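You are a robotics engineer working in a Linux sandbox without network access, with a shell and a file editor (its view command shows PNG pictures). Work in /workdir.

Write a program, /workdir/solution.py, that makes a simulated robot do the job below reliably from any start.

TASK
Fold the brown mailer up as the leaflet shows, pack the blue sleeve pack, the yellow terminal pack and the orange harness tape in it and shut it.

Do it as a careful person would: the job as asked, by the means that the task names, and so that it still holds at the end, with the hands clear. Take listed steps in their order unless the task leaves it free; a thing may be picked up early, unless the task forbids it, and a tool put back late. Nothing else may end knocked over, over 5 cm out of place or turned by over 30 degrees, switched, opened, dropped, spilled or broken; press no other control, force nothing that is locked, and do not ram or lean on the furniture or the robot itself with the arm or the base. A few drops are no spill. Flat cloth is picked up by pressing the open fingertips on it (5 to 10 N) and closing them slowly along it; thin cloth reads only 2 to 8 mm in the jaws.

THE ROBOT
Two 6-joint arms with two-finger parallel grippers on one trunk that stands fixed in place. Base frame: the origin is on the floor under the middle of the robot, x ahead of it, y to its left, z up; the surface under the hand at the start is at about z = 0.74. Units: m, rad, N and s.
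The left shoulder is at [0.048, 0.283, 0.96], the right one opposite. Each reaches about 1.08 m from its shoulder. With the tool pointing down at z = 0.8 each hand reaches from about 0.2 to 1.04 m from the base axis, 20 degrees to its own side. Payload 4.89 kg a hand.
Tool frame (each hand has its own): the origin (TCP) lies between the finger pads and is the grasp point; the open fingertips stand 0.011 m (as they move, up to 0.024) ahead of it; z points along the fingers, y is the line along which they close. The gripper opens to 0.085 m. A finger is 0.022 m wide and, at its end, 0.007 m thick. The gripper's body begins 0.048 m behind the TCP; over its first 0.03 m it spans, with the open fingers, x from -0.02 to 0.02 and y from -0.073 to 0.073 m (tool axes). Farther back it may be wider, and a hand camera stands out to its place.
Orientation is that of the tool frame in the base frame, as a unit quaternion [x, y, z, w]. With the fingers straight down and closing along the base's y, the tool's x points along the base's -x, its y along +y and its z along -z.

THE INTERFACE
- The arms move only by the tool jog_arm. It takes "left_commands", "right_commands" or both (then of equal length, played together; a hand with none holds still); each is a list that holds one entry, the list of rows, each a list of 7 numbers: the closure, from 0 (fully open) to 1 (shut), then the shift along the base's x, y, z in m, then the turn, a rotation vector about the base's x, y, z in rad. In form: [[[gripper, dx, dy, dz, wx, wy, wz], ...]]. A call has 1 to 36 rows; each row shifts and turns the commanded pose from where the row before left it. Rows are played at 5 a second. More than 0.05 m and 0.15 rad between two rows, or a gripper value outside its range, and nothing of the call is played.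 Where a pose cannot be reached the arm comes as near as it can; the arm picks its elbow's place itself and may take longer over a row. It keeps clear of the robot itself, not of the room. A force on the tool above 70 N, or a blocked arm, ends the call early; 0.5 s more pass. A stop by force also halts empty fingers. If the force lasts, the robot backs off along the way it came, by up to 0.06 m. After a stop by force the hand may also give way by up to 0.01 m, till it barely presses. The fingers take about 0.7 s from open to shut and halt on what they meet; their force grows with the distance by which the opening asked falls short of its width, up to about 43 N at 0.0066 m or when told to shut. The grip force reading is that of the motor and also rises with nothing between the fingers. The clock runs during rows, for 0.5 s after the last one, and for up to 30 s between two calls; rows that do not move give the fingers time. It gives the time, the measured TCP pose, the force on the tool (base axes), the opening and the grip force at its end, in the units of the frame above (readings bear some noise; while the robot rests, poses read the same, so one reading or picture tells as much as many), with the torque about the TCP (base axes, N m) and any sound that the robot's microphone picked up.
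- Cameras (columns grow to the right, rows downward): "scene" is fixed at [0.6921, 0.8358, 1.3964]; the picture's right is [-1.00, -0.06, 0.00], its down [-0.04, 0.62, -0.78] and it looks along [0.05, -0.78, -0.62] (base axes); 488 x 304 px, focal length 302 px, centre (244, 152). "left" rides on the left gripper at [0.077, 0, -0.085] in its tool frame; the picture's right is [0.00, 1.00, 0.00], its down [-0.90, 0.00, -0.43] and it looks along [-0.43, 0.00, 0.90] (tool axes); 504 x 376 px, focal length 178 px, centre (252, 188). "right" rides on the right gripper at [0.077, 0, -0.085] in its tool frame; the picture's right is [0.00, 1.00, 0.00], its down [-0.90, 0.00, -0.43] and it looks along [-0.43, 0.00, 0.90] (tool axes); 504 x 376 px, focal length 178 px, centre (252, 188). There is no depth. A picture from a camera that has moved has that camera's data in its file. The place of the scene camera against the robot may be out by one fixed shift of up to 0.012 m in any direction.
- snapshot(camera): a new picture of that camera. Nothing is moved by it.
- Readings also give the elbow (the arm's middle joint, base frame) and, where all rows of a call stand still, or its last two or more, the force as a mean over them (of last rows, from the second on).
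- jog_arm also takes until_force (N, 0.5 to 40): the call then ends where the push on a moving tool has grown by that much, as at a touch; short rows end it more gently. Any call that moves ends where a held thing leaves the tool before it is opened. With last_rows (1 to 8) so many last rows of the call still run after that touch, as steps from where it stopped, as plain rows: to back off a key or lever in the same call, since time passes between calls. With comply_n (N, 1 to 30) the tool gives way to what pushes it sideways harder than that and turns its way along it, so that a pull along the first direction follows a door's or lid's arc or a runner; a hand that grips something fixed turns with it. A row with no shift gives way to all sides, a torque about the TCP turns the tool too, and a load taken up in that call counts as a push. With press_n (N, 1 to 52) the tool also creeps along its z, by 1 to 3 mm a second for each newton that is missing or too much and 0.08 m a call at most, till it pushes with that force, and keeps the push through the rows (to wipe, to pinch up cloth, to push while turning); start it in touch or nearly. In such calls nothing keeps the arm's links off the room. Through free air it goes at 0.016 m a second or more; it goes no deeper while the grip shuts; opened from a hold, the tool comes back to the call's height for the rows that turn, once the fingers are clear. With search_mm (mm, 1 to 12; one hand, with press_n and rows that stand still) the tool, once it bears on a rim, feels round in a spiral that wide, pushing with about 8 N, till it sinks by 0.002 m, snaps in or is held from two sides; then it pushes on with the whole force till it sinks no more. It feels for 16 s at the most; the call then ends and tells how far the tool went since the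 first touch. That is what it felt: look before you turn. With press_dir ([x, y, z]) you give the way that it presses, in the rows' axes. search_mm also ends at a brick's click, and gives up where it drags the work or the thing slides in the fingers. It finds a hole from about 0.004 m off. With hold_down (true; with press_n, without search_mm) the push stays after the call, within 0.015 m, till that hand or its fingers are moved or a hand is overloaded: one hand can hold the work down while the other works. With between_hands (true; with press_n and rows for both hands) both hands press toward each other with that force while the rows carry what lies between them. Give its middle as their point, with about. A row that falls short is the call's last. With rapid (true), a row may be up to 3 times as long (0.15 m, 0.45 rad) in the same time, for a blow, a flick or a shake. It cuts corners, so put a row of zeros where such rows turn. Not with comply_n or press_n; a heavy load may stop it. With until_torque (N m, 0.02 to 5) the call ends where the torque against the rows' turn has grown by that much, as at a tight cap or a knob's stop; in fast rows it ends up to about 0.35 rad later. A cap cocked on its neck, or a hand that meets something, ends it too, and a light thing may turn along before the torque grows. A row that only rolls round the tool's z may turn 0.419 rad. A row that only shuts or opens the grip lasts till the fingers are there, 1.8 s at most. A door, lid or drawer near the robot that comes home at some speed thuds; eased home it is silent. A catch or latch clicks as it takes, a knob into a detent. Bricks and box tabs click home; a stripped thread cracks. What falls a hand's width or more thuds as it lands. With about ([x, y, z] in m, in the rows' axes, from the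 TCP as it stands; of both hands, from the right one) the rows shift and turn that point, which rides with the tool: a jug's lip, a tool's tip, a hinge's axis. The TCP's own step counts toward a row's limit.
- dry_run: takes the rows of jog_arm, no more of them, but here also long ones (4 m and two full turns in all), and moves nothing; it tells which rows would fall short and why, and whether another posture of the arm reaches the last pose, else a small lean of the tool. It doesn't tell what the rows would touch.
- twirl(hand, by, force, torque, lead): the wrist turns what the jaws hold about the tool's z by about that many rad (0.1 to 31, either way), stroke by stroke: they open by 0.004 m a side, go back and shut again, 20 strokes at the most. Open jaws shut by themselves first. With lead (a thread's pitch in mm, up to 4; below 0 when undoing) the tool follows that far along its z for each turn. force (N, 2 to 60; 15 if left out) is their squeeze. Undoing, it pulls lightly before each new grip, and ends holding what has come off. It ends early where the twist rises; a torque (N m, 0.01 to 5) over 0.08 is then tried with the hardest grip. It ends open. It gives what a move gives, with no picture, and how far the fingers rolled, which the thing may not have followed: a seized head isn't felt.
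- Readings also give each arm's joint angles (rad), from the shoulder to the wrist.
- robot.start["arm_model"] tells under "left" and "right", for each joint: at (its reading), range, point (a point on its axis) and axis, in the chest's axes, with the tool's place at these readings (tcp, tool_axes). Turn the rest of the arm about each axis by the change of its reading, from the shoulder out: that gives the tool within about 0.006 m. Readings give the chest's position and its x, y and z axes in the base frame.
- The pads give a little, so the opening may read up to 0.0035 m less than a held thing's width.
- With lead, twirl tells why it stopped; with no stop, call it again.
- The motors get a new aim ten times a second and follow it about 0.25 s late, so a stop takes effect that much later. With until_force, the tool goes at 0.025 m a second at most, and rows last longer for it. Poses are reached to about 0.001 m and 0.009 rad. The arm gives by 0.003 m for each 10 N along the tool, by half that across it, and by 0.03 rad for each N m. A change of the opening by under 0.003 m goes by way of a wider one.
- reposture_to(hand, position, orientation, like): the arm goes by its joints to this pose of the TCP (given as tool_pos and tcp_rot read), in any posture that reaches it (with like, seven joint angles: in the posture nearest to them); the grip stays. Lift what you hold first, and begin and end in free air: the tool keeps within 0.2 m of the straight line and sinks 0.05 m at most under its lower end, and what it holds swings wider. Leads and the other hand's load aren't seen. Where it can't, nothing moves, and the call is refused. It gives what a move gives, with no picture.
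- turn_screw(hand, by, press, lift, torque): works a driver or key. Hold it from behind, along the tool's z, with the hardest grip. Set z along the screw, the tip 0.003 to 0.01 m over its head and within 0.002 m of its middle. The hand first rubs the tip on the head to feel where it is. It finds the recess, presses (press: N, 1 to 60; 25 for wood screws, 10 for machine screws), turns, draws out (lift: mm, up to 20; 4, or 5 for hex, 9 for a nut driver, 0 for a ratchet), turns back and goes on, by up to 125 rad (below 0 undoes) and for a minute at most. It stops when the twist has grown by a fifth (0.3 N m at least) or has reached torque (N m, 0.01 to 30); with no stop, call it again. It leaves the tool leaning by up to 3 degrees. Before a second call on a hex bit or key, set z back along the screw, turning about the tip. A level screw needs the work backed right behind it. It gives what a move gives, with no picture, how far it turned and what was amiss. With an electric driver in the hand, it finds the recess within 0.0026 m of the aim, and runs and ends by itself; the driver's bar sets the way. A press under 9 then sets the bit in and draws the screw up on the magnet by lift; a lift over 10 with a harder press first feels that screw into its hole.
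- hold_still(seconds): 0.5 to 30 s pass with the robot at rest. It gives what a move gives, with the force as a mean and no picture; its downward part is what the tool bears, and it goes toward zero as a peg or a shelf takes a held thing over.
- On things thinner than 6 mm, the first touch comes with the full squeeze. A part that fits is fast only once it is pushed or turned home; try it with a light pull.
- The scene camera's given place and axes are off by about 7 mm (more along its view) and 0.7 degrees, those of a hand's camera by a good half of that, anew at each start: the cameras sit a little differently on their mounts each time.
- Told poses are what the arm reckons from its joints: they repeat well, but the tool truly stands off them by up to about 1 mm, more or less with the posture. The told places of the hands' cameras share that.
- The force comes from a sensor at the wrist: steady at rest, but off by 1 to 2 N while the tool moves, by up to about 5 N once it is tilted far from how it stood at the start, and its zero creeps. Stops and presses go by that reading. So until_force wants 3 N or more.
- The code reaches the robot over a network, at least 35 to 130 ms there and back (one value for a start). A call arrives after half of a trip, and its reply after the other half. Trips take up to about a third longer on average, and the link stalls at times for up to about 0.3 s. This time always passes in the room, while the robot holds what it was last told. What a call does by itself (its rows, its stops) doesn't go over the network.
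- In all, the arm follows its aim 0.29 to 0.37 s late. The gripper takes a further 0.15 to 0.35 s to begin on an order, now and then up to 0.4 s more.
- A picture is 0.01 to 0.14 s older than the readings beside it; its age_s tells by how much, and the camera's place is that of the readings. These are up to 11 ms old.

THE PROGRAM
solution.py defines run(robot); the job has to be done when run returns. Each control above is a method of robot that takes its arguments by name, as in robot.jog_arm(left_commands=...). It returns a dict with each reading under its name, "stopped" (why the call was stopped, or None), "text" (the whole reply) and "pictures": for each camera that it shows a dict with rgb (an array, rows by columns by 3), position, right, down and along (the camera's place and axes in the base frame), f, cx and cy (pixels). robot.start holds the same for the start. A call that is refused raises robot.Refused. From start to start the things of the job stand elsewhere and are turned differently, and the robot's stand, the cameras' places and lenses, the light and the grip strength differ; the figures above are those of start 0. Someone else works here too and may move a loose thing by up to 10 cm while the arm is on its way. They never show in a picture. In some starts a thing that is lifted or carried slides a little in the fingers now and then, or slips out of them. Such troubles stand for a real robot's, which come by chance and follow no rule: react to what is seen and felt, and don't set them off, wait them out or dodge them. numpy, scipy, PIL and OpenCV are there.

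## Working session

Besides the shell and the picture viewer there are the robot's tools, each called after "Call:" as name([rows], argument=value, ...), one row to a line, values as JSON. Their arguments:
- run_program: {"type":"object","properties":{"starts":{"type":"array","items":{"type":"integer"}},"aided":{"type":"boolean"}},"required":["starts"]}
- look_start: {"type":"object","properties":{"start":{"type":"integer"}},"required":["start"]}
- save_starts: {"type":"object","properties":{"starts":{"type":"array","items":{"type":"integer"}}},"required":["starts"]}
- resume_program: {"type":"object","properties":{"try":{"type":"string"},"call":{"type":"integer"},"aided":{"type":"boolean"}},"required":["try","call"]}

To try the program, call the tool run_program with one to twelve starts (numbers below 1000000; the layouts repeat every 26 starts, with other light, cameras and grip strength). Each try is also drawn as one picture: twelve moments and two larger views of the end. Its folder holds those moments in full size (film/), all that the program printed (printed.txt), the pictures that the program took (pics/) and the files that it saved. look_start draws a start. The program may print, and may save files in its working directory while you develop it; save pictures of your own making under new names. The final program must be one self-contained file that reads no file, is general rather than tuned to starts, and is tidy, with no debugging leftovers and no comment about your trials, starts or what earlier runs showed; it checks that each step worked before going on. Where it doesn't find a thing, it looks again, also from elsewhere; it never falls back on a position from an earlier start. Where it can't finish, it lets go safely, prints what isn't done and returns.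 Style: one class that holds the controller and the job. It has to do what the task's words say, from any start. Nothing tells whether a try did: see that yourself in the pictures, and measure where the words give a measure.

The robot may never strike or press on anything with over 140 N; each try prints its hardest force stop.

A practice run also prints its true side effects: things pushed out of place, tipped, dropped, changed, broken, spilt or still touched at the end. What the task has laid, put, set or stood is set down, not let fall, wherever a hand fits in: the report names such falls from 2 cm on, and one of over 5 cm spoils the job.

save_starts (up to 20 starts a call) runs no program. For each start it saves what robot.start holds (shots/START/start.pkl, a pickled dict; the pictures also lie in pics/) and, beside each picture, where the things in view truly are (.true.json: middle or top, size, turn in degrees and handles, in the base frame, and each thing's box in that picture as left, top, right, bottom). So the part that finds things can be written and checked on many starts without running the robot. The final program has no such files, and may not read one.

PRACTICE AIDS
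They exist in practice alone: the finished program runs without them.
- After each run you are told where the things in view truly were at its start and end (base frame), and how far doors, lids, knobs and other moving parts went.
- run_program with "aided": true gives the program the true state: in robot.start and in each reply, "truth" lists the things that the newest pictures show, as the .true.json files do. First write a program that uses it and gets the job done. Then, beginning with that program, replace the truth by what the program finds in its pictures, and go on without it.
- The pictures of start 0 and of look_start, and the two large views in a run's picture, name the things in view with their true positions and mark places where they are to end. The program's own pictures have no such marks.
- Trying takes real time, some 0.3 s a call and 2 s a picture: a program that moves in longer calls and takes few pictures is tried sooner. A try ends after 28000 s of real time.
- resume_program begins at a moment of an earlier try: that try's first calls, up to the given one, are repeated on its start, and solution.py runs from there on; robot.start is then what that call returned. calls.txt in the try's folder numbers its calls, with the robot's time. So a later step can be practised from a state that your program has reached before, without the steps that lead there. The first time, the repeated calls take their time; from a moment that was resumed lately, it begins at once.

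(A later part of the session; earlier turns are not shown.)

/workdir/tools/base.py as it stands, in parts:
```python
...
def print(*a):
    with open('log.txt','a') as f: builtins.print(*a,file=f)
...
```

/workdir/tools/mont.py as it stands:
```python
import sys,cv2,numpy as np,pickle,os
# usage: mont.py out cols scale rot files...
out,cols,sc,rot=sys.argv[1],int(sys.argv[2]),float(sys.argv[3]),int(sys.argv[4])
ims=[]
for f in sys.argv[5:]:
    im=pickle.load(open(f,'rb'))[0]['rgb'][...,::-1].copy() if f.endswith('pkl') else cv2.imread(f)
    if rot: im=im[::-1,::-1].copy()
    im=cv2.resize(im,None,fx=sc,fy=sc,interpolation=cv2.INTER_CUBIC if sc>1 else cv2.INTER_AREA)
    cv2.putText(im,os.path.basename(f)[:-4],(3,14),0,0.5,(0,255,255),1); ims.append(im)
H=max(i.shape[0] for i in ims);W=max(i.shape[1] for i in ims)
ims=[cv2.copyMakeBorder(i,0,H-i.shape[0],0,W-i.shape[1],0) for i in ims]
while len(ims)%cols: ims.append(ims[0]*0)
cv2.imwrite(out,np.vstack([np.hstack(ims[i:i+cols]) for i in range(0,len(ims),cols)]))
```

View /workdir/v/a.png

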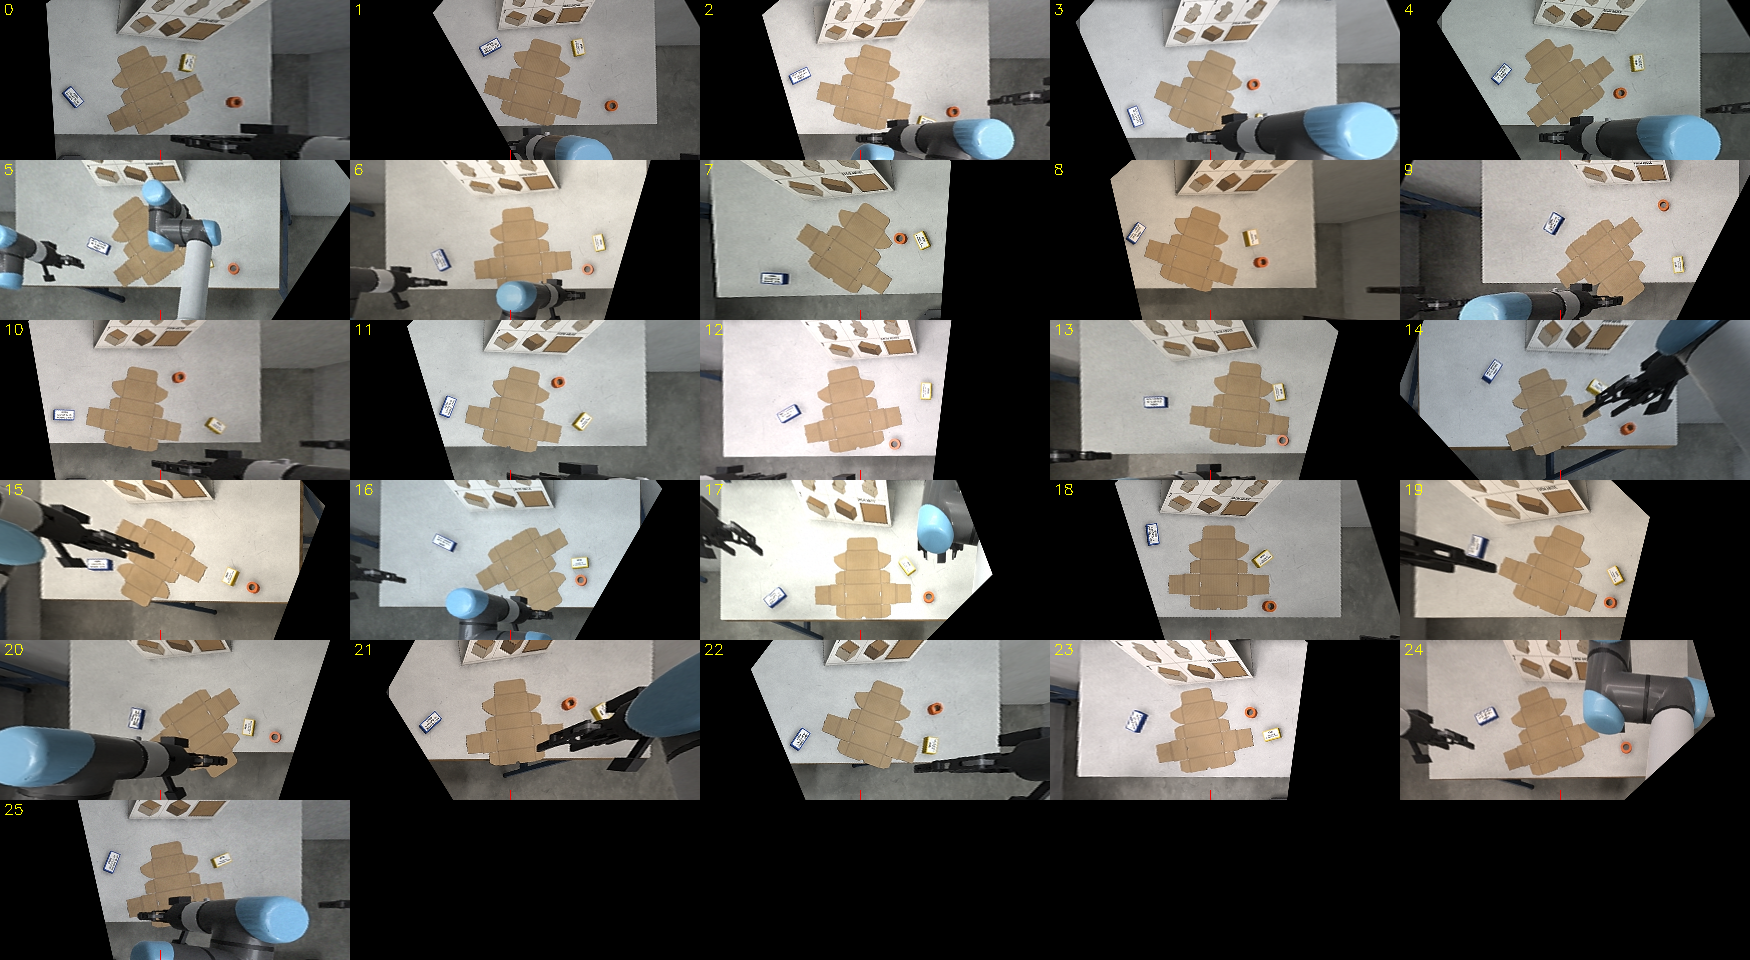

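```bash
cd /workdir && python3 tools/mont.py v/a.png 4 0.95 1 $(for s in 8 12 17 20; do echo shots/$s/pics/000_left.png shots/$s/pics/000_right.png; done); python3 - <<'E'
import pickle,json,numpy as np
for s in range(0,26,3):
    st=pickle.load(open(f'/workdir/shots/{s}/start.pkl','rb')); p=st['pictures']['left']
    print(s,p['rgb'].shape,p['f'],p['cx'],p['cy'],st['pictures']['right']['f'],np.round(st['left_tool_pos'],2),np.round(st['right_tool_pos'],2),np.round(st['left_tcp_rot'],2))
print(p.keys(), type(p['position']))
for t in json.load(open('/workdir/shots/17/pics/000_scene.true.json'))['things']:
    if 'mailer' not in t['name']: print(t)
E
```

```text
0 (376, 504, 3) 178.1 252.0 188.0 178.1 [0.61 0.24 1.  ] [ 0.59 -0.28  1.04] [ 0.  1. -0.  0.]
3 (376, 504, 3) 178.1 252.0 188.0 178.1 [0.56 0.25 1.08] [ 0.62 -0.25  1.07] [0. 1. 0. 0.]
6 (376, 504, 3) 178.1 252.0 188.0 178.1 [0.63 0.11 0.98] [ 0.58 -0.46  1.05] [0. 1. 0. 0.]
9 (376, 504, 3) 178.1 252.0 188.0 178.1 [0.56 0.06 1.02] [ 0.56 -0.42  1.02] [0. 1. 0. 0.]
12 (376, 504, 3) 178.1 252.0 188.0 178.1 [0.53 0.17 1.  ] [ 0.52 -0.21  1.08] [0. 1. 0. 0.]
15 (376, 504, 3) 178.1 252.0 188.0 178.1 [0.66 0.19 1.02] [ 0.69 -0.34  1.03] [ 0.  1. -0.  0.]
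18 (376, 504, 3) 178.1 252.0 188.0 178.1 [0.51 0.23 1.05] [ 0.54 -0.27  1.05] [ 0.  1.  0. -0.]
21 (376, 504, 3) 178.1 252.0 188.0 178.1 [0.54 0.16 1.05] [ 0.68 -0.34  0.98] [0. 1. 0. 0.]
24 (376, 504, 3) 178.1 252.0 188.0 178.1 [0.62 0.24 0.98] [ 0.68 -0.36  1.02] [0. 1. 0. 0.]
dict_keys(['position', 'right', 'down', 'along', 'f', 'cx', 'cy', 'age_s', 'rgb']) <class 'numpy.ndarray'>
{'name': 'blue sleeve pack', 'centre': [0.676, 0.415, 0.748], 'size': [0.1, 0.052, 0.016], 'yaw': 129.0, 'tilt': 0, 'foot_top_z': [0.74, 0.756], 'box': [161, 97, 191, 112]}
{'name': 'yellow terminal pack', 'centre': [0.832, -0.243, 0.748], 'size': [0.08, 0.05, 0.016], 'yaw': 36.0, 'tilt': 0, 'foot_top_z': [0.74, 0.756], 'box': [341, 174, 360, 201]}
{'name': 'orange harness tape', 'centre': [0.677, -0.351, 0.748], 'size': [0.054, 0.054, 0.016], 'yaw': 63.0, 'tilt': 0, 'foot_top_z': [0.74, 0.756], 'box': [341, 236, 363, 258]}
```

View /workdir/v/a.png

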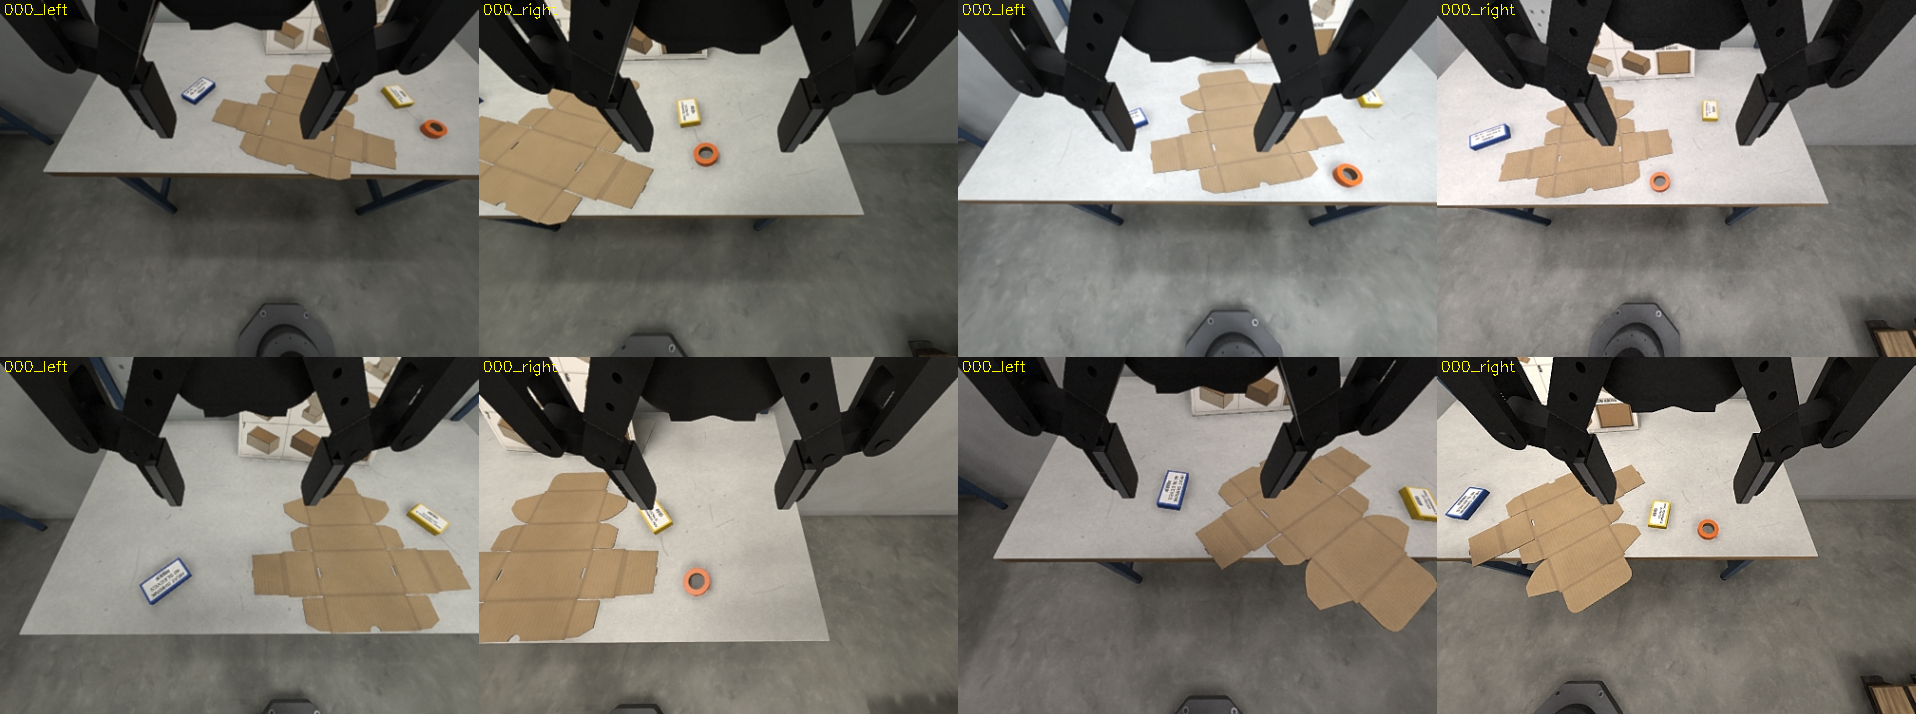

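```bash
cd /workdir; ls; cat core.py
```

```text
core.py
f.sh
g.sh
mk.sh
pics
runs
shots
solution.py
start0
t1.py
t2.py
t3.py
t4.py
tools
v
"""Folds a roll-end mailer, packs three things in it and shuts it.

Lengths are in mm and angles in degrees. The mailer's frame has its origin on the table under
the middle of the floor panel, x toward the lid, y to the left and z up.
"""
import re
from collections import namedtuple

import cv2
import numpy as np
from scipy.spatial.transform import Rotation

LEFT, RIGHT = 1, -1
NAME = {LEFT: "left", RIGHT: "right"}
OPEN = 85.0

Pose = namedtuple("Pose", "tip axes gap")  # middle of the fingertips, tool axes, opening


class Failed(Exception):
    """A step did not work and could not be mended."""


def sin(a):
    return np.sin(np.radians(a))


def cos(a):
    return np.cos(np.radians(a))


def wrapped(angle):
    return (angle + 180) % 360 - 180


def turn(axis, angle):
    return Rotation.from_rotvec(np.radians(angle) * np.asarray(axis, float)).as_matrix()


def yawed(angle):
    return turn((0, 0, 1), angle)


def tool_axes(lean=0.0, toward=0.0, roll=0.0):
    """Fingers down, rolled about the vertical, then the wrist leant toward a compass angle."""
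    return turn((-sin(toward), cos(toward), 0), lean) @ yawed(roll) @ np.diag([-1.0, 1.0, -1.0])


def tip_length(gap):
    """How far the fingertips stand ahead of the TCP: the fingers swing on 57.5 mm links."""
    return np.sqrt(57.5 ** 2 - (gap / 2 - 5.6) ** 2) - 33.0


def tcp(pose):
    return pose.tip - pose.axes[:, 2] * tip_length(pose.gap)


class MailerPacker:
    def __init__(self, robot):
        self.robot = robot
        self.reading = robot.start
        self.table_z = 740.0
        self.box = np.zeros(3)
        self.aim = {hand: self.measured(hand) for hand in NAME}
        self.pressing = set()
        self.holder = None

    # ---------------------------------------------------------------- moving

    def measured(self, hand):
        name = NAME[hand]
        axes = Rotation.from_quat(self.reading[name + "_tcp_rot"]).as_matrix()
        gap = float(np.clip(1000 * self.reading[name + "_grip_width"], 0, OPEN))
        return Pose(1000 * np.array(self.reading[name + "_tool_pos"]) + axes[:, 2] * tip_length(gap), axes, gap)

    def force(self, hand):
        return np.array(self.reading[NAME[hand] + "_force"])

    def resync(self, hand):
        """Takes the measured pose as the one that the next rows start from."""
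        now, gap = self.measured(hand), self.aim[hand].gap
        tip = now.tip + now.axes[:, 2] * (tip_length(gap) - tip_length(now.gap))
        self.aim[hand] = Pose(tip, now.axes, gap)

    @staticmethod
    def row(a, b):
        shift = tcp(b) - tcp(a)
        spin = Rotation.from_matrix(b.axes @ a.axes.T).as_rotvec()
        return [float(v) for v in (np.clip(1 - b.gap / OPEN, 0, 1), *(shift / 1000), *spin)]

    @staticmethod
    def between(a, b, part):
        spin = Rotation.from_matrix(b.axes @ a.axes.T).as_rotvec()
        axes = Rotation.from_rotvec(spin * part).as_matrix() @ a.axes
        return Pose(a.tip + (b.tip - a.tip) * part, axes, a.gap + (b.gap - a.gap) * part)

    def move(self, paths, step=35.0, slack=12.0, sync=True, **options):
        """Leads hands through their poses, leg by leg together; True if a touch stopped them."""
        legs = max(len(path) for path in paths.values())
        track = {hand: [self.aim[hand]] for hand in paths}
        for leg in range(legs):
            ends = {hand: (track[hand][-1], path[min(leg, len(path) - 1)]) for hand, path in paths.items()}
            count = 1
            for a, b in ends.values():
                spin = Rotation.from_matrix(b.axes @ a.axes.T).magnitude()
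                need = max(np.linalg.norm(b.tip - a.tip) / step, spin / 0.14, abs(b.gap - a.gap) / 22)
                count = max(count, int(np.ceil(need)))
            for hand, (a, b) in ends.items():
                track[hand] += [self.between(a, b, (i + 1) / count) for i in range(count)]
        first, total = 1, len(next(iter(track.values())))
        while first < total:
            commands = {}
            for hand in track:
                poses = [self.aim[hand]] + track[hand][first:first + 36]
                commands[NAME[hand] + "_commands"] = [[self.row(a, b) for a, b in zip(poses, poses[1:])]]
                self.aim[hand] = poses[-1]
            self.reading = self.robot.jog_arm(**commands, **options)
            stopped = self.reading["stopped"]
            miss = {hand: np.linalg.norm(tcp(self.measured(hand)) - tcp(self.aim[hand])) for hand in track}
            for hand in track:
                if stopped or "press_n" in options or (sync and miss[hand] > 3 + 0.6 * np.linalg.norm(self.force(hand))):
                    self.resync(hand)
            if stopped and "left the tool" in stopped:
                first += int(re.search(r"row (\d+)", stopped).group(1))
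                continue
            if stopped and "until_force" in options:
                return True
            if stopped or (max(miss.values()) > slack and "press_n" not in options):
                raise Failed("an arm was stopped on its way (%s)" % (stopped or "out of reach"))
            first += 36
        return False

    def world(self, x, y, z):
        return yawed(self.box[2]) @ (x, y, z) + (self.box[0], self.box[1], self.table_z)

    def local(self, point):
        return yawed(-self.box[2]) @ (point - self.world(0, 0, 0))

    def at(self, hand, x, y, z, lean=0.0, toward=90.0, roll=0.0, gap=0.0):
        """A pose in the mailer's frame, given for the left hand and mirrored for the right."""
        axes = yawed(self.box[2]) @ tool_axes(lean, hand * toward, hand * roll)
        return Pose(self.world(x, hand * y, z), axes, gap)

    def shifted(self, hand, x=0.0, y=0.0, z=0.0):
        return self.aim[hand]._replace(tip=self.aim[hand].tip + yawed(self.box[2]) @ (x, hand * y, z))

    def wait(self, seconds):
        self.reading = self.robot.hold_still(seconds=seconds)

    def aside(self, hand):
        return self.at(hand, -40, 250, 170, 20)

    def hold(self, hand, x, y, lean=25.0, toward=90.0, roll=0.0, newtons=25):
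        """Pins the card to the table with the shut fingertips."""
        z = 3 + 11 * sin(lean)
        self.move({hand: [self.at(hand, x, y, z + 30, lean, toward, roll), self.at(hand, x, y, z + 5, lean, toward, roll)]})
        self.move({hand: [self.at(hand, x, y, z + 1, lean, toward, roll)] * 7}, press_n=newtons, press_dir=[0, 0, -1], hold_down=True)
        self.pressing.add(hand)
        self.note("hold")

    def unhold(self, hand):
        self.move({hand: [self.shifted(hand, z=35)]}, step=12, slack=40)
        self.resync(hand)
        self.pressing.discard(hand)

    def note(self, what):
        pass

    # ---------------------------------------------------------------- placing the blank

    def slide_blank(self, goal):
        """Puts a fingertip in the notch on either side of the lid's crease and leads the blank."""
        side = 1 if cos((self.box[2] + goal[2]) / 2) > 0 else -1
        def notch(hand, y, z):
            tip = self.world(128 + (y - 124) / 5, side * hand * y, z)
            return Pose(tip, tool_axes(0, 0, 0.5 * wrapped(self.box[2] + 90 * (1 - side))), 0.0)
        self.move({hand: [notch(hand, 142, 100), notch(hand, 142, 8)] for hand in NAME})
        self.move({hand: [notch(hand, 142, 1)] * 8 for hand in NAME}, step=4, press_n=6)
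        low = {hand: self.aim[hand].tip[2] - self.table_z for hand in NAME}
        self.note("touched")
        start, paths = self.box, {hand: [notch(hand, 133, low[hand]), notch(hand, 127, low[hand]), notch(hand, 122, low[hand])] for hand in NAME}
        for part in np.linspace(0, 1, 13)[1:]:
            self.box = start + (goal - start) * part
            for hand in NAME:
                paths[hand].append(notch(hand, 122, low[hand]))
        self.move(paths, step=10, press_n=6)
        self.note("slid")
        self.move({hand: [notch(hand, 128, 4), notch(hand, 140, 100)] for hand in NAME}, step=20)

    # ---------------------------------------------------------------- folding

    def behind_lid(self, hand, angle, y=57.0):
        """Fingertips under the edge of the tuck flap, with the back wall raised by this angle."""
        off = 9 + 21 * max(cos(angle), 0) + 3 * max(-cos(angle), 0)
        x = 51.5 + 192 * cos(angle) + off * sin(angle)
        z = 1.5 + 192 * sin(angle) - off * cos(angle)
        return self.at(hand, x, y, max(z, 12), 52, 90, 0)

    def lift_lid(self):
        a, b = RIGHT, LEFT
        ready = self.behind_lid(b, 0, 100)
        self.move({a: [self.at(a, -105, 35, 100, 10), self.at(a, -105, 35, 12, 10)],
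                   b: [ready._replace(tip=ready.tip + (0, 60, 80)), ready._replace(tip=ready.tip + (0, 60, 10))]})
        self.move({a: [self.at(a, -105, 35, -12, 10)]}, step=5)
        self.note("seesaw")
        self.move({b: [ready, self.behind_lid(b, 0)]}, step=15)
        self.move({a: [self.at(a, -105, 35, 15, 10)]}, step=6)
        self.move({a: [self.at(a, -60, 35, 50, 25, 110)]})
        self.hold(a, 33, 5, 25, 110)
        self.move({b: [self.behind_lid(b, angle) for angle in (*range(10, 76, 5), *range(65, 14, -10))] + [self.behind_lid(b, 15, 170)]}, step=25)
        self.note("lid lifted")

    def at_front(self, hand, x, z, y=28.0):
        return self.at(hand, x, y, z, 42, 160, -20)

    def crease(self, hand, on_wall):
        for _ in range(3):
            self.move({hand: [on_wall(angle) for angle in (100, 115, 130, 140, 146, 150, 153)] + [on_wall(153)] * 12}, step=8, slack=20, sync=False)
            self.note("creased")
            self.move({hand: [on_wall(angle) for angle in (145, 130, 115, 100, 85, 70)]}, step=10)
            self.note("rest")

    def raise_front_wall(self):
        b = LEFT
        def on_wall(angle):
            off = np.interp(angle, (90, 135, 160), (10, 3, 6))
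            return self.at_front(b, -51.5 - 54 * cos(angle) - off * sin(angle), 1.5 + 54 * sin(angle) - off * cos(angle))
        self.relocate()
        self.move({b: [self.at(b, 0, 200, 100, 40, 130, -20), self.at_front(b, -145, 80), self.at_front(b, -145, -30)]})
        self.move({b: [self.at_front(b, x, z) for x, z in ((-115, -30), (-115, -5), (-108, 15), (-90, 33))] + [on_wall(80)]}, step=7)
        self.crease(b, on_wall)
        self.move({b: [self.at_front(b, -110, 80)]})
        self.note("front done")

    def raise_back_wall(self):
        a, b = RIGHT, LEFT
        def on_wall(angle):
            return self.at(b, 51.5 + 56 * cos(angle) + 4 * sin(angle), 0, 1.5 + 56 * sin(angle) - 4 * cos(angle), np.interp(angle, (85, 130), (45, 30)), 45, -110)
        self.unhold(a)
        self.relocate()
        self.move({a: [self.at(a, 10, 60, 60, 25, 90, -30), self.at(a, 15, 153, 50, 35, 90, -90)],
                   b: [self.at(b, -40, 200, 130, 40, 130, -20), self.behind_lid(b, 15, 190)]})
        self.hold(a, 15, 153, 35, 90, -90, 30)
        self.move({b: [self.behind_lid(b, angle) for angle in range(15, 131, 5)] + [on_wall(130)]}, step=18)
        self.crease(b, lambda angle: on_wall(max(angle, 85)))
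        self.move({b: [self.at(b, 90, 40, 70, 45, 50, -110), self.at(b, 120, 220, 110, 40, 80, -90)]}, step=20)
        self.note("back done")

    def on_front(self, hand, z=45.0, gap=0.0, x=-51.5, y=48.0):
        return self.at(hand, x, y + (z - 45) * 0.4, z, 22, 90, -90, gap)

    def beside(self, hand):
        return self.at(hand, -50, 220, 150, 30, 90, -90)

    def take_front(self, hand):
        """Takes the front wall in one hand's jaws, from the other hand's."""
        other = -hand
        self.move({hand: [self.beside(hand), self.on_front(hand, 100, 60, -58), self.on_front(hand, 45, 60, -58), self.on_front(hand, gap=10)]})
        if other in self.pressing:
            self.unhold(other)
            self.move({other: [self.beside(other)]})
        self.move({hand: [self.on_front(hand)] * 4})
        if self.holder:
            self.move({other: [self.on_front(other, gap=30)] * 3 + [self.on_front(other, 100, 30), self.beside(other)]})
        self.holder = hand
        self.note("front taken")

    def carry(self, x, y, lift=5):
        """Moves the mailer by its front wall."""
        path = [self.shifted(self.holder, z=lift)]
        self.box = np.array([x, y, 0.0])
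        down = self.on_front(self.holder)
        self.move({self.holder: path + [down._replace(tip=down.tip + (0, 0, lift)), down]}, step=15)
        self.note("carried")

    def fold_ears(self, b):
        """Sweeps a fingertip round the crease of each ear on one side, till the ear lies on its wall."""
        def round_crease(angle, radius):
            off = np.interp(angle, (140, 170), (12, 9))
            return 53 - radius * sin(angle) + off * cos(angle), 90 + radius * cos(angle) + off * sin(angle)
        def back(angle, radius=33.0, z=28.0):
            toward = np.interp(angle, (-10, 60, 140), (70, 135, 165))
            return self.at(b, *round_crease(angle, radius), z, np.interp(angle, (20, 80, 140), (52, 38, 22)), toward, toward - 180)
        def front(angle, radius=33.0, z=40.0):
            x, y = round_crease(angle, radius)
            return self.at(b, 3 - x, y, z, 15, 90, 0)
        self.move({b: [self.at(b, 0, 240, 90, 40, 90, -90), back(-30, 110, 50), back(-30)]})
        self.move({b: [back(angle) for angle in range(-20, 181, 10)] + [back(180)] * 4}, step=8)
        self.note("back ear")
        self.move({b: [back(150), back(130, z=40), back(130, z=85), front(60, z=90), front(-30, z=90), front(-30)]}, step=20)
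        self.note("before")
        self.move({b: [front(angle) for angle in range(-20, 171, 10)] + [front(170)] * 4}, step=8)
        self.note("front ear")
        self.move({b: [front(150), front(130, z=50), front(130, z=85), self.at(b, -30, 160, 100, 30, 90, -30)]}, step=20)
        self.note("ears done")

    def square_back_wall(self, b):
        """Pushes the back wall upright again; its crease gives as the ears are folded."""
        back = lambda x, y: self.at(b, x, y, 50, 45, 45, -110)
        self.move({b: [self.at(b, 0, 290, 90, 45, 90, -50), self.at(b, 110, 270, 90, 45, 70, -90), back(110, 180), back(105, 60), back(85, 30)]})
        self.move({b: [back(58, 30)] * 4}, step=6)
        self.note("back squared")
        self.move({b: [back(105, 60), back(110, 180), self.at(b, 100, 280, 80, 40, 80, -60)]})
        self.note("squared")

    def straddle(self, hand, y, z, lean=50.0, gap=0.0, x=-14.0):
        """A hand at a side strip with its inner finger's tip at y, z."""
        return self.at(hand, x, y + gap / 2 * cos(lean), z - gap / 2 * sin(lean), lean, 90, 0, gap)

    def raise_side(self, b):
        """Tips the mailer up to get a finger under a side strip, and creases the outer wall."""
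        a = -b
        down, hinge = self.aim[a], self.world(51.5, 0, 0)
        tipping = turn(yawed(self.box[2])[:, 1], 17)
        tipped = Pose(hinge + tipping @ (down.tip - hinge), tipping @ down.axes, 0.0)
        under = lambda angle: self.straddle(b, 102 + 120 * cos(angle), 120 * sin(angle), x=-30)
        self.move({b: [self.straddle(b, 280, 70, x=-30), self.straddle(b, 262, 12, x=-30)], a: [down, tipped]})
        self.note("tipped")
        self.move({b: [self.straddle(b, 230, 12, x=-30), under(10), under(15)], a: [tipped, tipped, down]}, step=12)
        self.note("under")
        self.move({b: [under(angle) for angle in range(20, 101, 10)]}, step=15)
        self.note("side up")
        self.move({b: [under(angle) for angle in range(90, 19, -10)] + [self.straddle(b, 270, 40)]}, step=25)
        self.note("side released")

    def roll_side(self, b):
        def backed(z, lean, gap, y=96.0):
            """The outer finger's tip against the outer wall."""
            return self.at(b, -14, y - gap / 2 * cos(lean), z + gap / 2 * sin(lean), lean, 90, 0, gap)
        rise = [self.straddle(b, 102 + 122 * cos(a), 122 * sin(a), np.interp(a, (20, 60), (50, 35)), np.interp(a, (20, 60), (0, 54))) for a in (7, *range(15, 91, 5))]
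        over = [self.straddle(b, 93 + 50 * cos(a) + 9 * sin(a), 73 + 50 * sin(a) - 3 * cos(a), 35 - (a - 90) / 9, 54) for a in range(100, 181, 10)]
        self.move({b: [self.straddle(b, 280, 50), self.straddle(b, 260, 14)]})
        self.move({b: rise}, step=12)
        self.note("risen")
        self.move({b: over}, step=10)
        self.note("over")
        self.move({b: [backed(50, 12, 50), backed(44, 0, 44), backed(36, 0, 36), backed(26, 2, 32), backed(20, 1, 28, 95.5)]}, step=4)
        self.note("down")
        self.move({b: [backed(20, 2, 24, 95), backed(21, 3, 20, 95), backed(22, 3, 16, 95), backed(23, 2, 13, 95)]}, step=2)
        self.seat_tab(b)

    def seat_tab(self, b):
        wall = lambda z, gap, y=89.8: self.at(b, -14, y, z, gap=gap)
        self.move({b: [wall(23, 4)] * 5}, step=2)
        self.note("shut")
        self.move({b: [wall(23, 8)] * 4 + [wall(18, 8)] * 3}, step=1.5)
        self.note("seated")
        self.move({b: [wall(20, 18)] * 3 + [wall(88, 18), wall(88, 0, 88), wall(88, 0, 88), wall(80, 0, 88)]})
        self.note("above")
        for n in (5, 10, 18):
            self.move({b: [self.aim[b]] * 10}, press_n=n)
            self.note("pressed")
        self.move({b: [wall(95, 0)]})
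        self.note("rolled")

    def fold_sides(self):
        self.take_front(LEFT)
        self.carry(self.box[0] + 70, 0)
        self.fold_ears(RIGHT)
        self.take_front(RIGHT)
        self.fold_ears(LEFT)
        self.raise_side(LEFT)
        self.square_back_wall(LEFT)
        self.roll_side(LEFT)
        self.take_front(LEFT)
        self.raise_side(RIGHT)
        self.roll_side(RIGHT)

    # ---------------------------------------------------------------- shutting

    def fold_flap(self, b):
        """Starts the flap's crease in the jaws, since the lid's would give first, then presses it over."""
        hinge = self.world(50, 0, 172)
        def pinch(angle, reach, gap):
            pose, turning = self.at(b, 50, 25 + (reach - 33) * 0.45, 172 + reach, 25, 90, -90, gap), turn(yawed(self.box[2])[:, 1], -angle)
            return Pose(hinge + turning @ (pose.tip - hinge), turning @ pose.axes, gap)
        def on_flap(angle, reach=46.0):
            off = np.interp(angle, (30, 90, 120, 165), (10, 2, 4, 8))
            pose = self.at(b, 50 - reach * sin(angle) + off * cos(angle), 25, 172 + reach * cos(angle) + off * sin(angle), 10)
            return pose._replace(axes=turn(yawed(self.box[2])[:, 1], np.interp(angle, (20, 90, 150), (15, -5, -42))) @ pose.axes)
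        self.move({b: [self.at(b, 0, 200, 260, 25, 90, -90, 40), pinch(0, 85, 40), pinch(0, 33, 40)] + [pinch(0, 33, 0)] * 4})
        self.note("flap pinched")
        self.move({b: [pinch(angle, 33, 0) for angle in range(5, 76, 5)]})
        self.note("flap bent")
        self.move({b: [pinch(55, 33, 0), pinch(40, 33, 0), pinch(30, 33, 30), pinch(30, 33, 30), pinch(30, 90, 30), on_flap(5, 85), on_flap(5)]})
        self.note("flap free")
        self.move({b: [on_flap(angle, np.interp(angle, (30, 90, 130), (50, 40, 46))) for angle in range(20, 161, 10)] + [on_flap(160)] * 4}, step=8)
        self.note("flap pressed")
        self.move({b: [on_flap(angle) for angle in range(140, 59, -20)] + [self.at(b, 20, 200, 220, 25, 90, -60)]}, step=20)
        self.note("flap done")

    def fold_wing(self, b):
        def sweep(angle, radius=42.0):
            off = np.interp(angle, (90, 170), (13, 7))
            toward = np.interp(angle, (0, 90, 150), (70, 120, 160))
            return self.at(b, 51.5 - radius * sin(angle) + off * cos(angle), 82 + radius * cos(angle) + off * sin(angle), 115,
                           np.interp(angle, (0, 120), (45, 60)), toward, toward - 180)
        self.move({b: [self.at(b, 40, 230, 150, 40, 80, -100), sweep(-25, 100), sweep(-25)]})
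        self.move({b: [sweep(angle) for angle in range(-15, 181, 10)] + [sweep(180)] * 4}, step=8)
        self.note("wing pressed")
        self.move({b: [sweep(angle) for angle in range(160, 59, -20)] + [sweep(30, 130)]}, step=15)
        self.note("wing done")

    def on_side(self, hand, back=0.0, gap=0.0):
        return self.at(hand, -8 - back * sin(45), 89.8, 61 + back * cos(45), 45, 180, 0, gap)

    def take_side(self, hand):
        """Takes a side wall in the jaws, with the hand leant clear of the flap and the wings."""
        self.move({hand: [self.at(hand, -70, 150, 110, 45, 170, -10, 30), self.on_side(hand, 50, 30), self.on_side(hand, 0, 30)] + [self.on_side(hand)] * 4})
        self.move({hand: [self.on_side(hand)] * 6}, press_n=12, press_dir=[0, 0, -1], hold_down=True)
        self.pressing.add(hand)
        self.note("side taken")

    def leave_side(self, hand):
        self.move({hand: [self.shifted(hand, z=3)] + [self.shifted(hand, z=3)._replace(gap=22.0)] * 3 + [self.on_side(hand, 60, 22)]})
        self.resync(hand)
        self.pressing.discard(hand)
        self.move({hand: [self.at(hand, -70, 190, 120, 45, 150, -30)]})

    def hold_side(self, hand, x=0.0):
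        """Presses on a side wall's top, clear of the lid."""
        on_top = lambda z: self.at(hand, x, 91, z, 45, 90, 0)
        self.move({hand: [self.at(hand, x, 170, 110, 45, 90, 0), on_top(95), on_top(84)]})
        self.move({hand: [on_top(81)] * 8}, press_n=25, press_dir=[0, 0, -1], hold_down=True)
        self.pressing.add(hand)
        self.note("side held")

    def shut_lid(self, b):
        def cage(lid, flap=116.0):
            """Fingertips astride the flap's crease, one on the lid and one on the flap."""
            ridge = np.array([51.5 - 99.6 * sin(lid), 72.3 + 99.6 * cos(lid)])
            slope = 180 - lid - flap
            depth = 42 / (sin(lid) / cos(lid) + sin(slope) / cos(slope))
            rear = ridge[0] + (depth * sin(lid) + 1.5) / cos(lid)
            front = ridge[0] - (depth * sin(slope) + 1.5) / cos(slope)
            return self.at(b, (rear + front) / 2, 0, ridge[1] - depth, 10, 90, -90, rear - front)
        def push(x, z):
            return self.at(b, x - 42.5, 0, z, 10, 90, -90, OPEN)
        astride = lambda rear, z, gap: self.at(b, rear - gap / 2, 0, z, 10, 90, -90, gap)
        self.move({b: [self.at(b, 30, 220, 220, 30, 90, -90), astride(82, 215, 58), astride(82, 190, 58)]})
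        self.move({b: [astride(82, 163, 58), astride(53, 162, 47)]}, step=6)
        self.note("behind")
        self.move({b: [cage(0)]}, step=6)
        self.note("caged")
        for last in (20, 40, 50, 60):
            self.move({b: [cage(angle) for angle in range(last - (15 if last < 50 else 5), last + 1, 5)]}, step=5)
            self.note("lid %d" % last)
        self.move({b: [push(8, 95), push(5, 90), push(-5, 80), push(-15, 77)]}, step=3)
        self.note("lid down")
        self.move({b: [push(-15, 77)] * 8}, press_n=12, press_dir=[0, 0, -1])
        self.note("lid pressed")
        self.unhold(b)
        self.note("lid free")
```

```bash
cd /workdir; cat mk.sh f.sh g.sh; cat tools/dev.py; cat tools/rect.py; cat tools/mont.py; cat t4.py; wc -l tools/*.py
```

```text
#!/bin/bash
# mk.sh  (stdin = run function)
cd /workdir; cat core.py tools/dev.py - > solution.py; python3 -c "import ast;ast.parse(open('solution.py').read())"
#!/bin/bash
sed -e 's/floor\/[LR] pad. [0-9]*,* *//g' -e 's/ g0.0//g' -e 's/-0\b/0/g' | grep -v '^ *| *$' | cut -c1-${1:-230}
#!/bin/bash
./f.sh 600 | sed -E -e 's/ [lr](be|fe|iw|ow|wt)=[0-9.]+//g' -e 's/[LR] [a-z]+ (ear|wall|top)\/[LR] [a-z]+ (ear|wall|top) [0-9]+,? ?//g' -e 's/(back|front) wall\/[LR] [a-z]+ (ear|wall|top) [0-9]+,? ?//g' -e 's/item.\/item. [0-9]+,? ?//g' -e 's/front wall\/[LR] pad. [0-9]+,? ?//g' | grep -v '^ *| *$' | cut -c1-250


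import pickle, builtins
np.set_printoptions(precision=1, suppress=True, linewidth=200)
LOCAL = DRY = False
def log(*a):
    if LOCAL: builtins.print(*a)
    else:
        with open('log.txt', 'a') as f: builtins.print(*a, file=f)
PIV = {'': ('centre', 0, 0), ' left outer wall': ('pivot', 0, 93.2), ' right outer wall': ('pivot', 0, -93.2), ' front wall': ('pivot', -51.5, 0), ' back wall': ('pivot', 51.5, 0)}
def things(r):
    t = r.get('truth') or []
    return {a['name']: a for a in (t['things'] if isinstance(t, dict) else t)}
def truebox(r):
    T = things(r); A = []; B = []
    if 'brown mailer' not in T: return None
    for n, (k, x, y) in PIV.items():
        if 'brown mailer' + n in T: A.append(complex(x, y)); B.append(1000 * complex(*T['brown mailer' + n][k][:2]))
    A = np.array(A); B = np.array(B); r = np.sum((B - B.mean()) * np.conj(A - A.mean())) + 4000 * np.exp(1j * np.radians(T['brown mailer']['yaw'] + 90)); r /= abs(r); c = B.mean() - r * A.mean()
    return np.array([c.real, c.imag, np.degrees(np.angle(r))])
class Spy:
    def __init__(s, r): s.r = r; s.n = 0; s.start = r.start; s.Refused = r.Refused; s.last = r.start; s.read = r.start
    def __getattr__(s, k):
        def call(**kw):
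            if DRY and k == 'jog_arm':
                s.n += 1; log('   dry', s.r.dry_run(**{a: b for a, b in kw.items() if 'commands' in a})['text'][:600])
            s.n += 1; r = getattr(s.r, k)(**kw); s.last = r
            if 'chest axes' in r['text']:
                s.read = r
                extra = [l for l in r['text'].split('\n') if l.strip() and not l.startswith(('left_', 'right_', 'chest', 't:', 'left joints', 'right joints'))]
                if extra: log('   >> %d' % s.n, ' | '.join(extra).replace("the force on the tool changed by as much as was asked; the commanded pose now lies on the row's line, as far along as the tool got", 'touch')[:300])
            for key in r:
                if key not in s.start and not key.startswith(('left', 'right', 'taken', 'truth', 'stopped', 'heard')): log('   >> %d' % s.n, key, r[key])
            if k == 'snapshot':
                pickle.dump((r['pictures'][kw['camera']], {a: b for a, b in s.read.items() if a not in ('pictures', 'truth')}, r.get('truth')), open('p%03d_%s.pkl' % (s.n, kw['camera']), 'wb'))
            return r
        return call
class Dev(MailerPacker):
    snaps = {}; fine = ()
    def __init__(s, robot):
        s.raw = robot
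        super().__init__(Spy(robot))
    def note(s, what):
        if not LOCAL:
            for c in s.snaps.get(what, ()): s.robot.snapshot(camera=c)
        T = things(s.robot.last); m = T.get('brown mailer'); tb = truebox(s.robot.last)
        ab = lambda n: ''.join(w[0] for w in n.split()[2:])
        f = lambda v: ','.join('%.0f' % x for x in v)
        log(f'[{s.robot.n}] {what}:', *[f'{NAME[h][0].upper()}({f(s.local(s.measured(h).tip))} g{s.measured(h).gap:.1f} F{f(s.force(h))})' for h in NAME],
            ' '.join(f"{ab(n)}={t['now']:.{1 if ab(n) in s.fine else 0}f}" for n, t in sorted(T.items()) if abs(t.get('now', 0)) > 1.5), '| d', '%.1f,%.1f,%.1f' % tuple(tb - s.box) if m else '', 't%d' % m['tilt'] if m and m['tilt'] else '')
        if LOCAL: log(s.raw.report()); s.raw.shot(what)
    def move(s, paths, *a, **k):
        r = None
        try: r = super().move(paths, *a, **k)
        finally:
          for h in paths:
            m = s.measured(h); e = tcp(m) - tcp(paths[h][-1]); w = np.degrees(Rotation.from_matrix(m.axes @ paths[h][-1].axes.T).magnitude())
            if (np.linalg.norm(e) > 4 or w > 1.5) and not r and 'press_n' not in k and h not in s.pressing: log(f'   !! {s.robot.n} {NAME[h]} off', e, '%.1f deg' % w, s.force(h), np.degrees(s.reading[NAME[h] + '_joint angles']).round())
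        return r
class Aided(Dev):
    def relocate(s, *a, **k):
        s.box = truebox(s.robot.last)
import json,pickle,numpy as np,cv2
def truth(s):
    T={}
    for c in ['scene','left','right']:
        for t in json.load(open(f'/workdir/shots/{s}/pics/000_{c}.true.json'))['things']: T[t['name']]=t
    return T
REF={'left inner wall':(0,205.8),'right inner wall':(0,-205.8),'left front ear':(-85.5,112.7),'right front ear':(-85.5,-112.7),'left back ear':(85.4,112.7),'right back ear':(85.4,-112.7),'left lid wing':(171.3,108),'right lid wing':(171.3,-108),'left wall top':(0,167.7),'right wall top':(0,-167.7),'left outer wall':(0,128.9),'right outer wall':(0,-128.9),'':(0,0),'front wall':(-86.8,0),'back wall':(86.7,0)}
def boxpose(T):
    A=[];B=[]
    for n,p in REF.items():
        k=('brown mailer '+n).strip()
        if k in T: A.append(complex(*p)/1000);B.append(complex(*T[k]['centre'][:2]))
    A=np.array(A);B=np.array(B); r=np.sum((B-B.mean())*np.conj(A-A.mean())); r/=abs(r); c=B.mean()-r*A.mean()
    return np.array([c.real,c.imag,np.angle(r)])
def proj(p,P):
    d=P-p['position']; z=d@p['along']
    return np.stack([p['cx']+p['f']*(d@p['right'])/z,p['cy']+p['f']*(d@p['down'])/z],-1)
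def rect(p,pose,x0,x1,y0,y1,res,z=0.743):
    X,Y=np.meshgrid(np.arange(x0,x1,res),np.arange(y0,y1,res),indexing='ij')
    c,s=np.cos(pose[2]),np.sin(pose[2])
    P=np.stack([pose[0]+c*X-s*Y,pose[1]+s*X+c*Y,X*0+z],-1)
    uv=proj(p,P).astype(np.float32)-0.5
    return cv2.remap(p['rgb'],uv[...,0],uv[...,1],cv2.INTER_CUBIC)
import sys,cv2,numpy as np,pickle,os
# usage: mont.py out cols scale rot files...
out,cols,sc,rot=sys.argv[1],int(sys.argv[2]),float(sys.argv[3]),int(sys.argv[4])
ims=[]
for f in sys.argv[5:]:
    im=pickle.load(open(f,'rb'))[0]['rgb'][...,::-1].copy() if f.endswith('pkl') else cv2.imread(f)
    if rot: im=im[::-1,::-1].copy()
    im=cv2.resize(im,None,fx=sc,fy=sc,interpolation=cv2.INTER_CUBIC if sc>1 else cv2.INTER_AREA)
    cv2.putText(im,os.path.basename(f)[:-4],(3,14),0,0.5,(0,255,255),1); ims.append(im)
H=max(i.shape[0] for i in ims);W=max(i.shape[1] for i in ims)
ims=[cv2.copyMakeBorder(i,0,H-i.shape[0],0,W-i.shape[1],0) for i in ims]
while len(ims)%cols: ims.append(ims[0]*0)
cv2.imwrite(out,np.vstack([np.hstack(ims[i:i+cols]) for i in range(0,len(ims),cols)]))
import sys; sys.path.insert(0,'tools')
from rect import *
ims=[]
for s in range(26):
    st=pickle.load(open(f'shots/{s}/start.pkl','rb')); T=truth(s); b=boxpose(T)
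    im=rect(st['pictures']['scene'],(0,0,0),0.45,1.25,-0.95,0.8,0.005)[::-1,::-1,::-1].copy()
    cv2.putText(im,str(s),(3,14),0,0.5,(0,255,255),1); cv2.line(im,(160,150),(160,160),(0,0,255)); ims.append(im)
    print(s,(b*[1000,1000,57.3]).round(),[(n[0],*(np.array(T[n]['centre'][:2])*1000).round().astype(int).tolist(),T[n]['yaw']) for n in T if 'mailer' not in n])
ims+=[ims[0]*0]*4
cv2.imwrite('v/a.png',np.vstack([np.hstack(ims[i:i+5]) for i in range(0,30,5)]))
   95 tools/base.py
   62 tools/dev.py
    3 tools/loc.py
  181 tools/mock.py
   13 tools/mont.py
   23 tools/rect.py
  377 total
```

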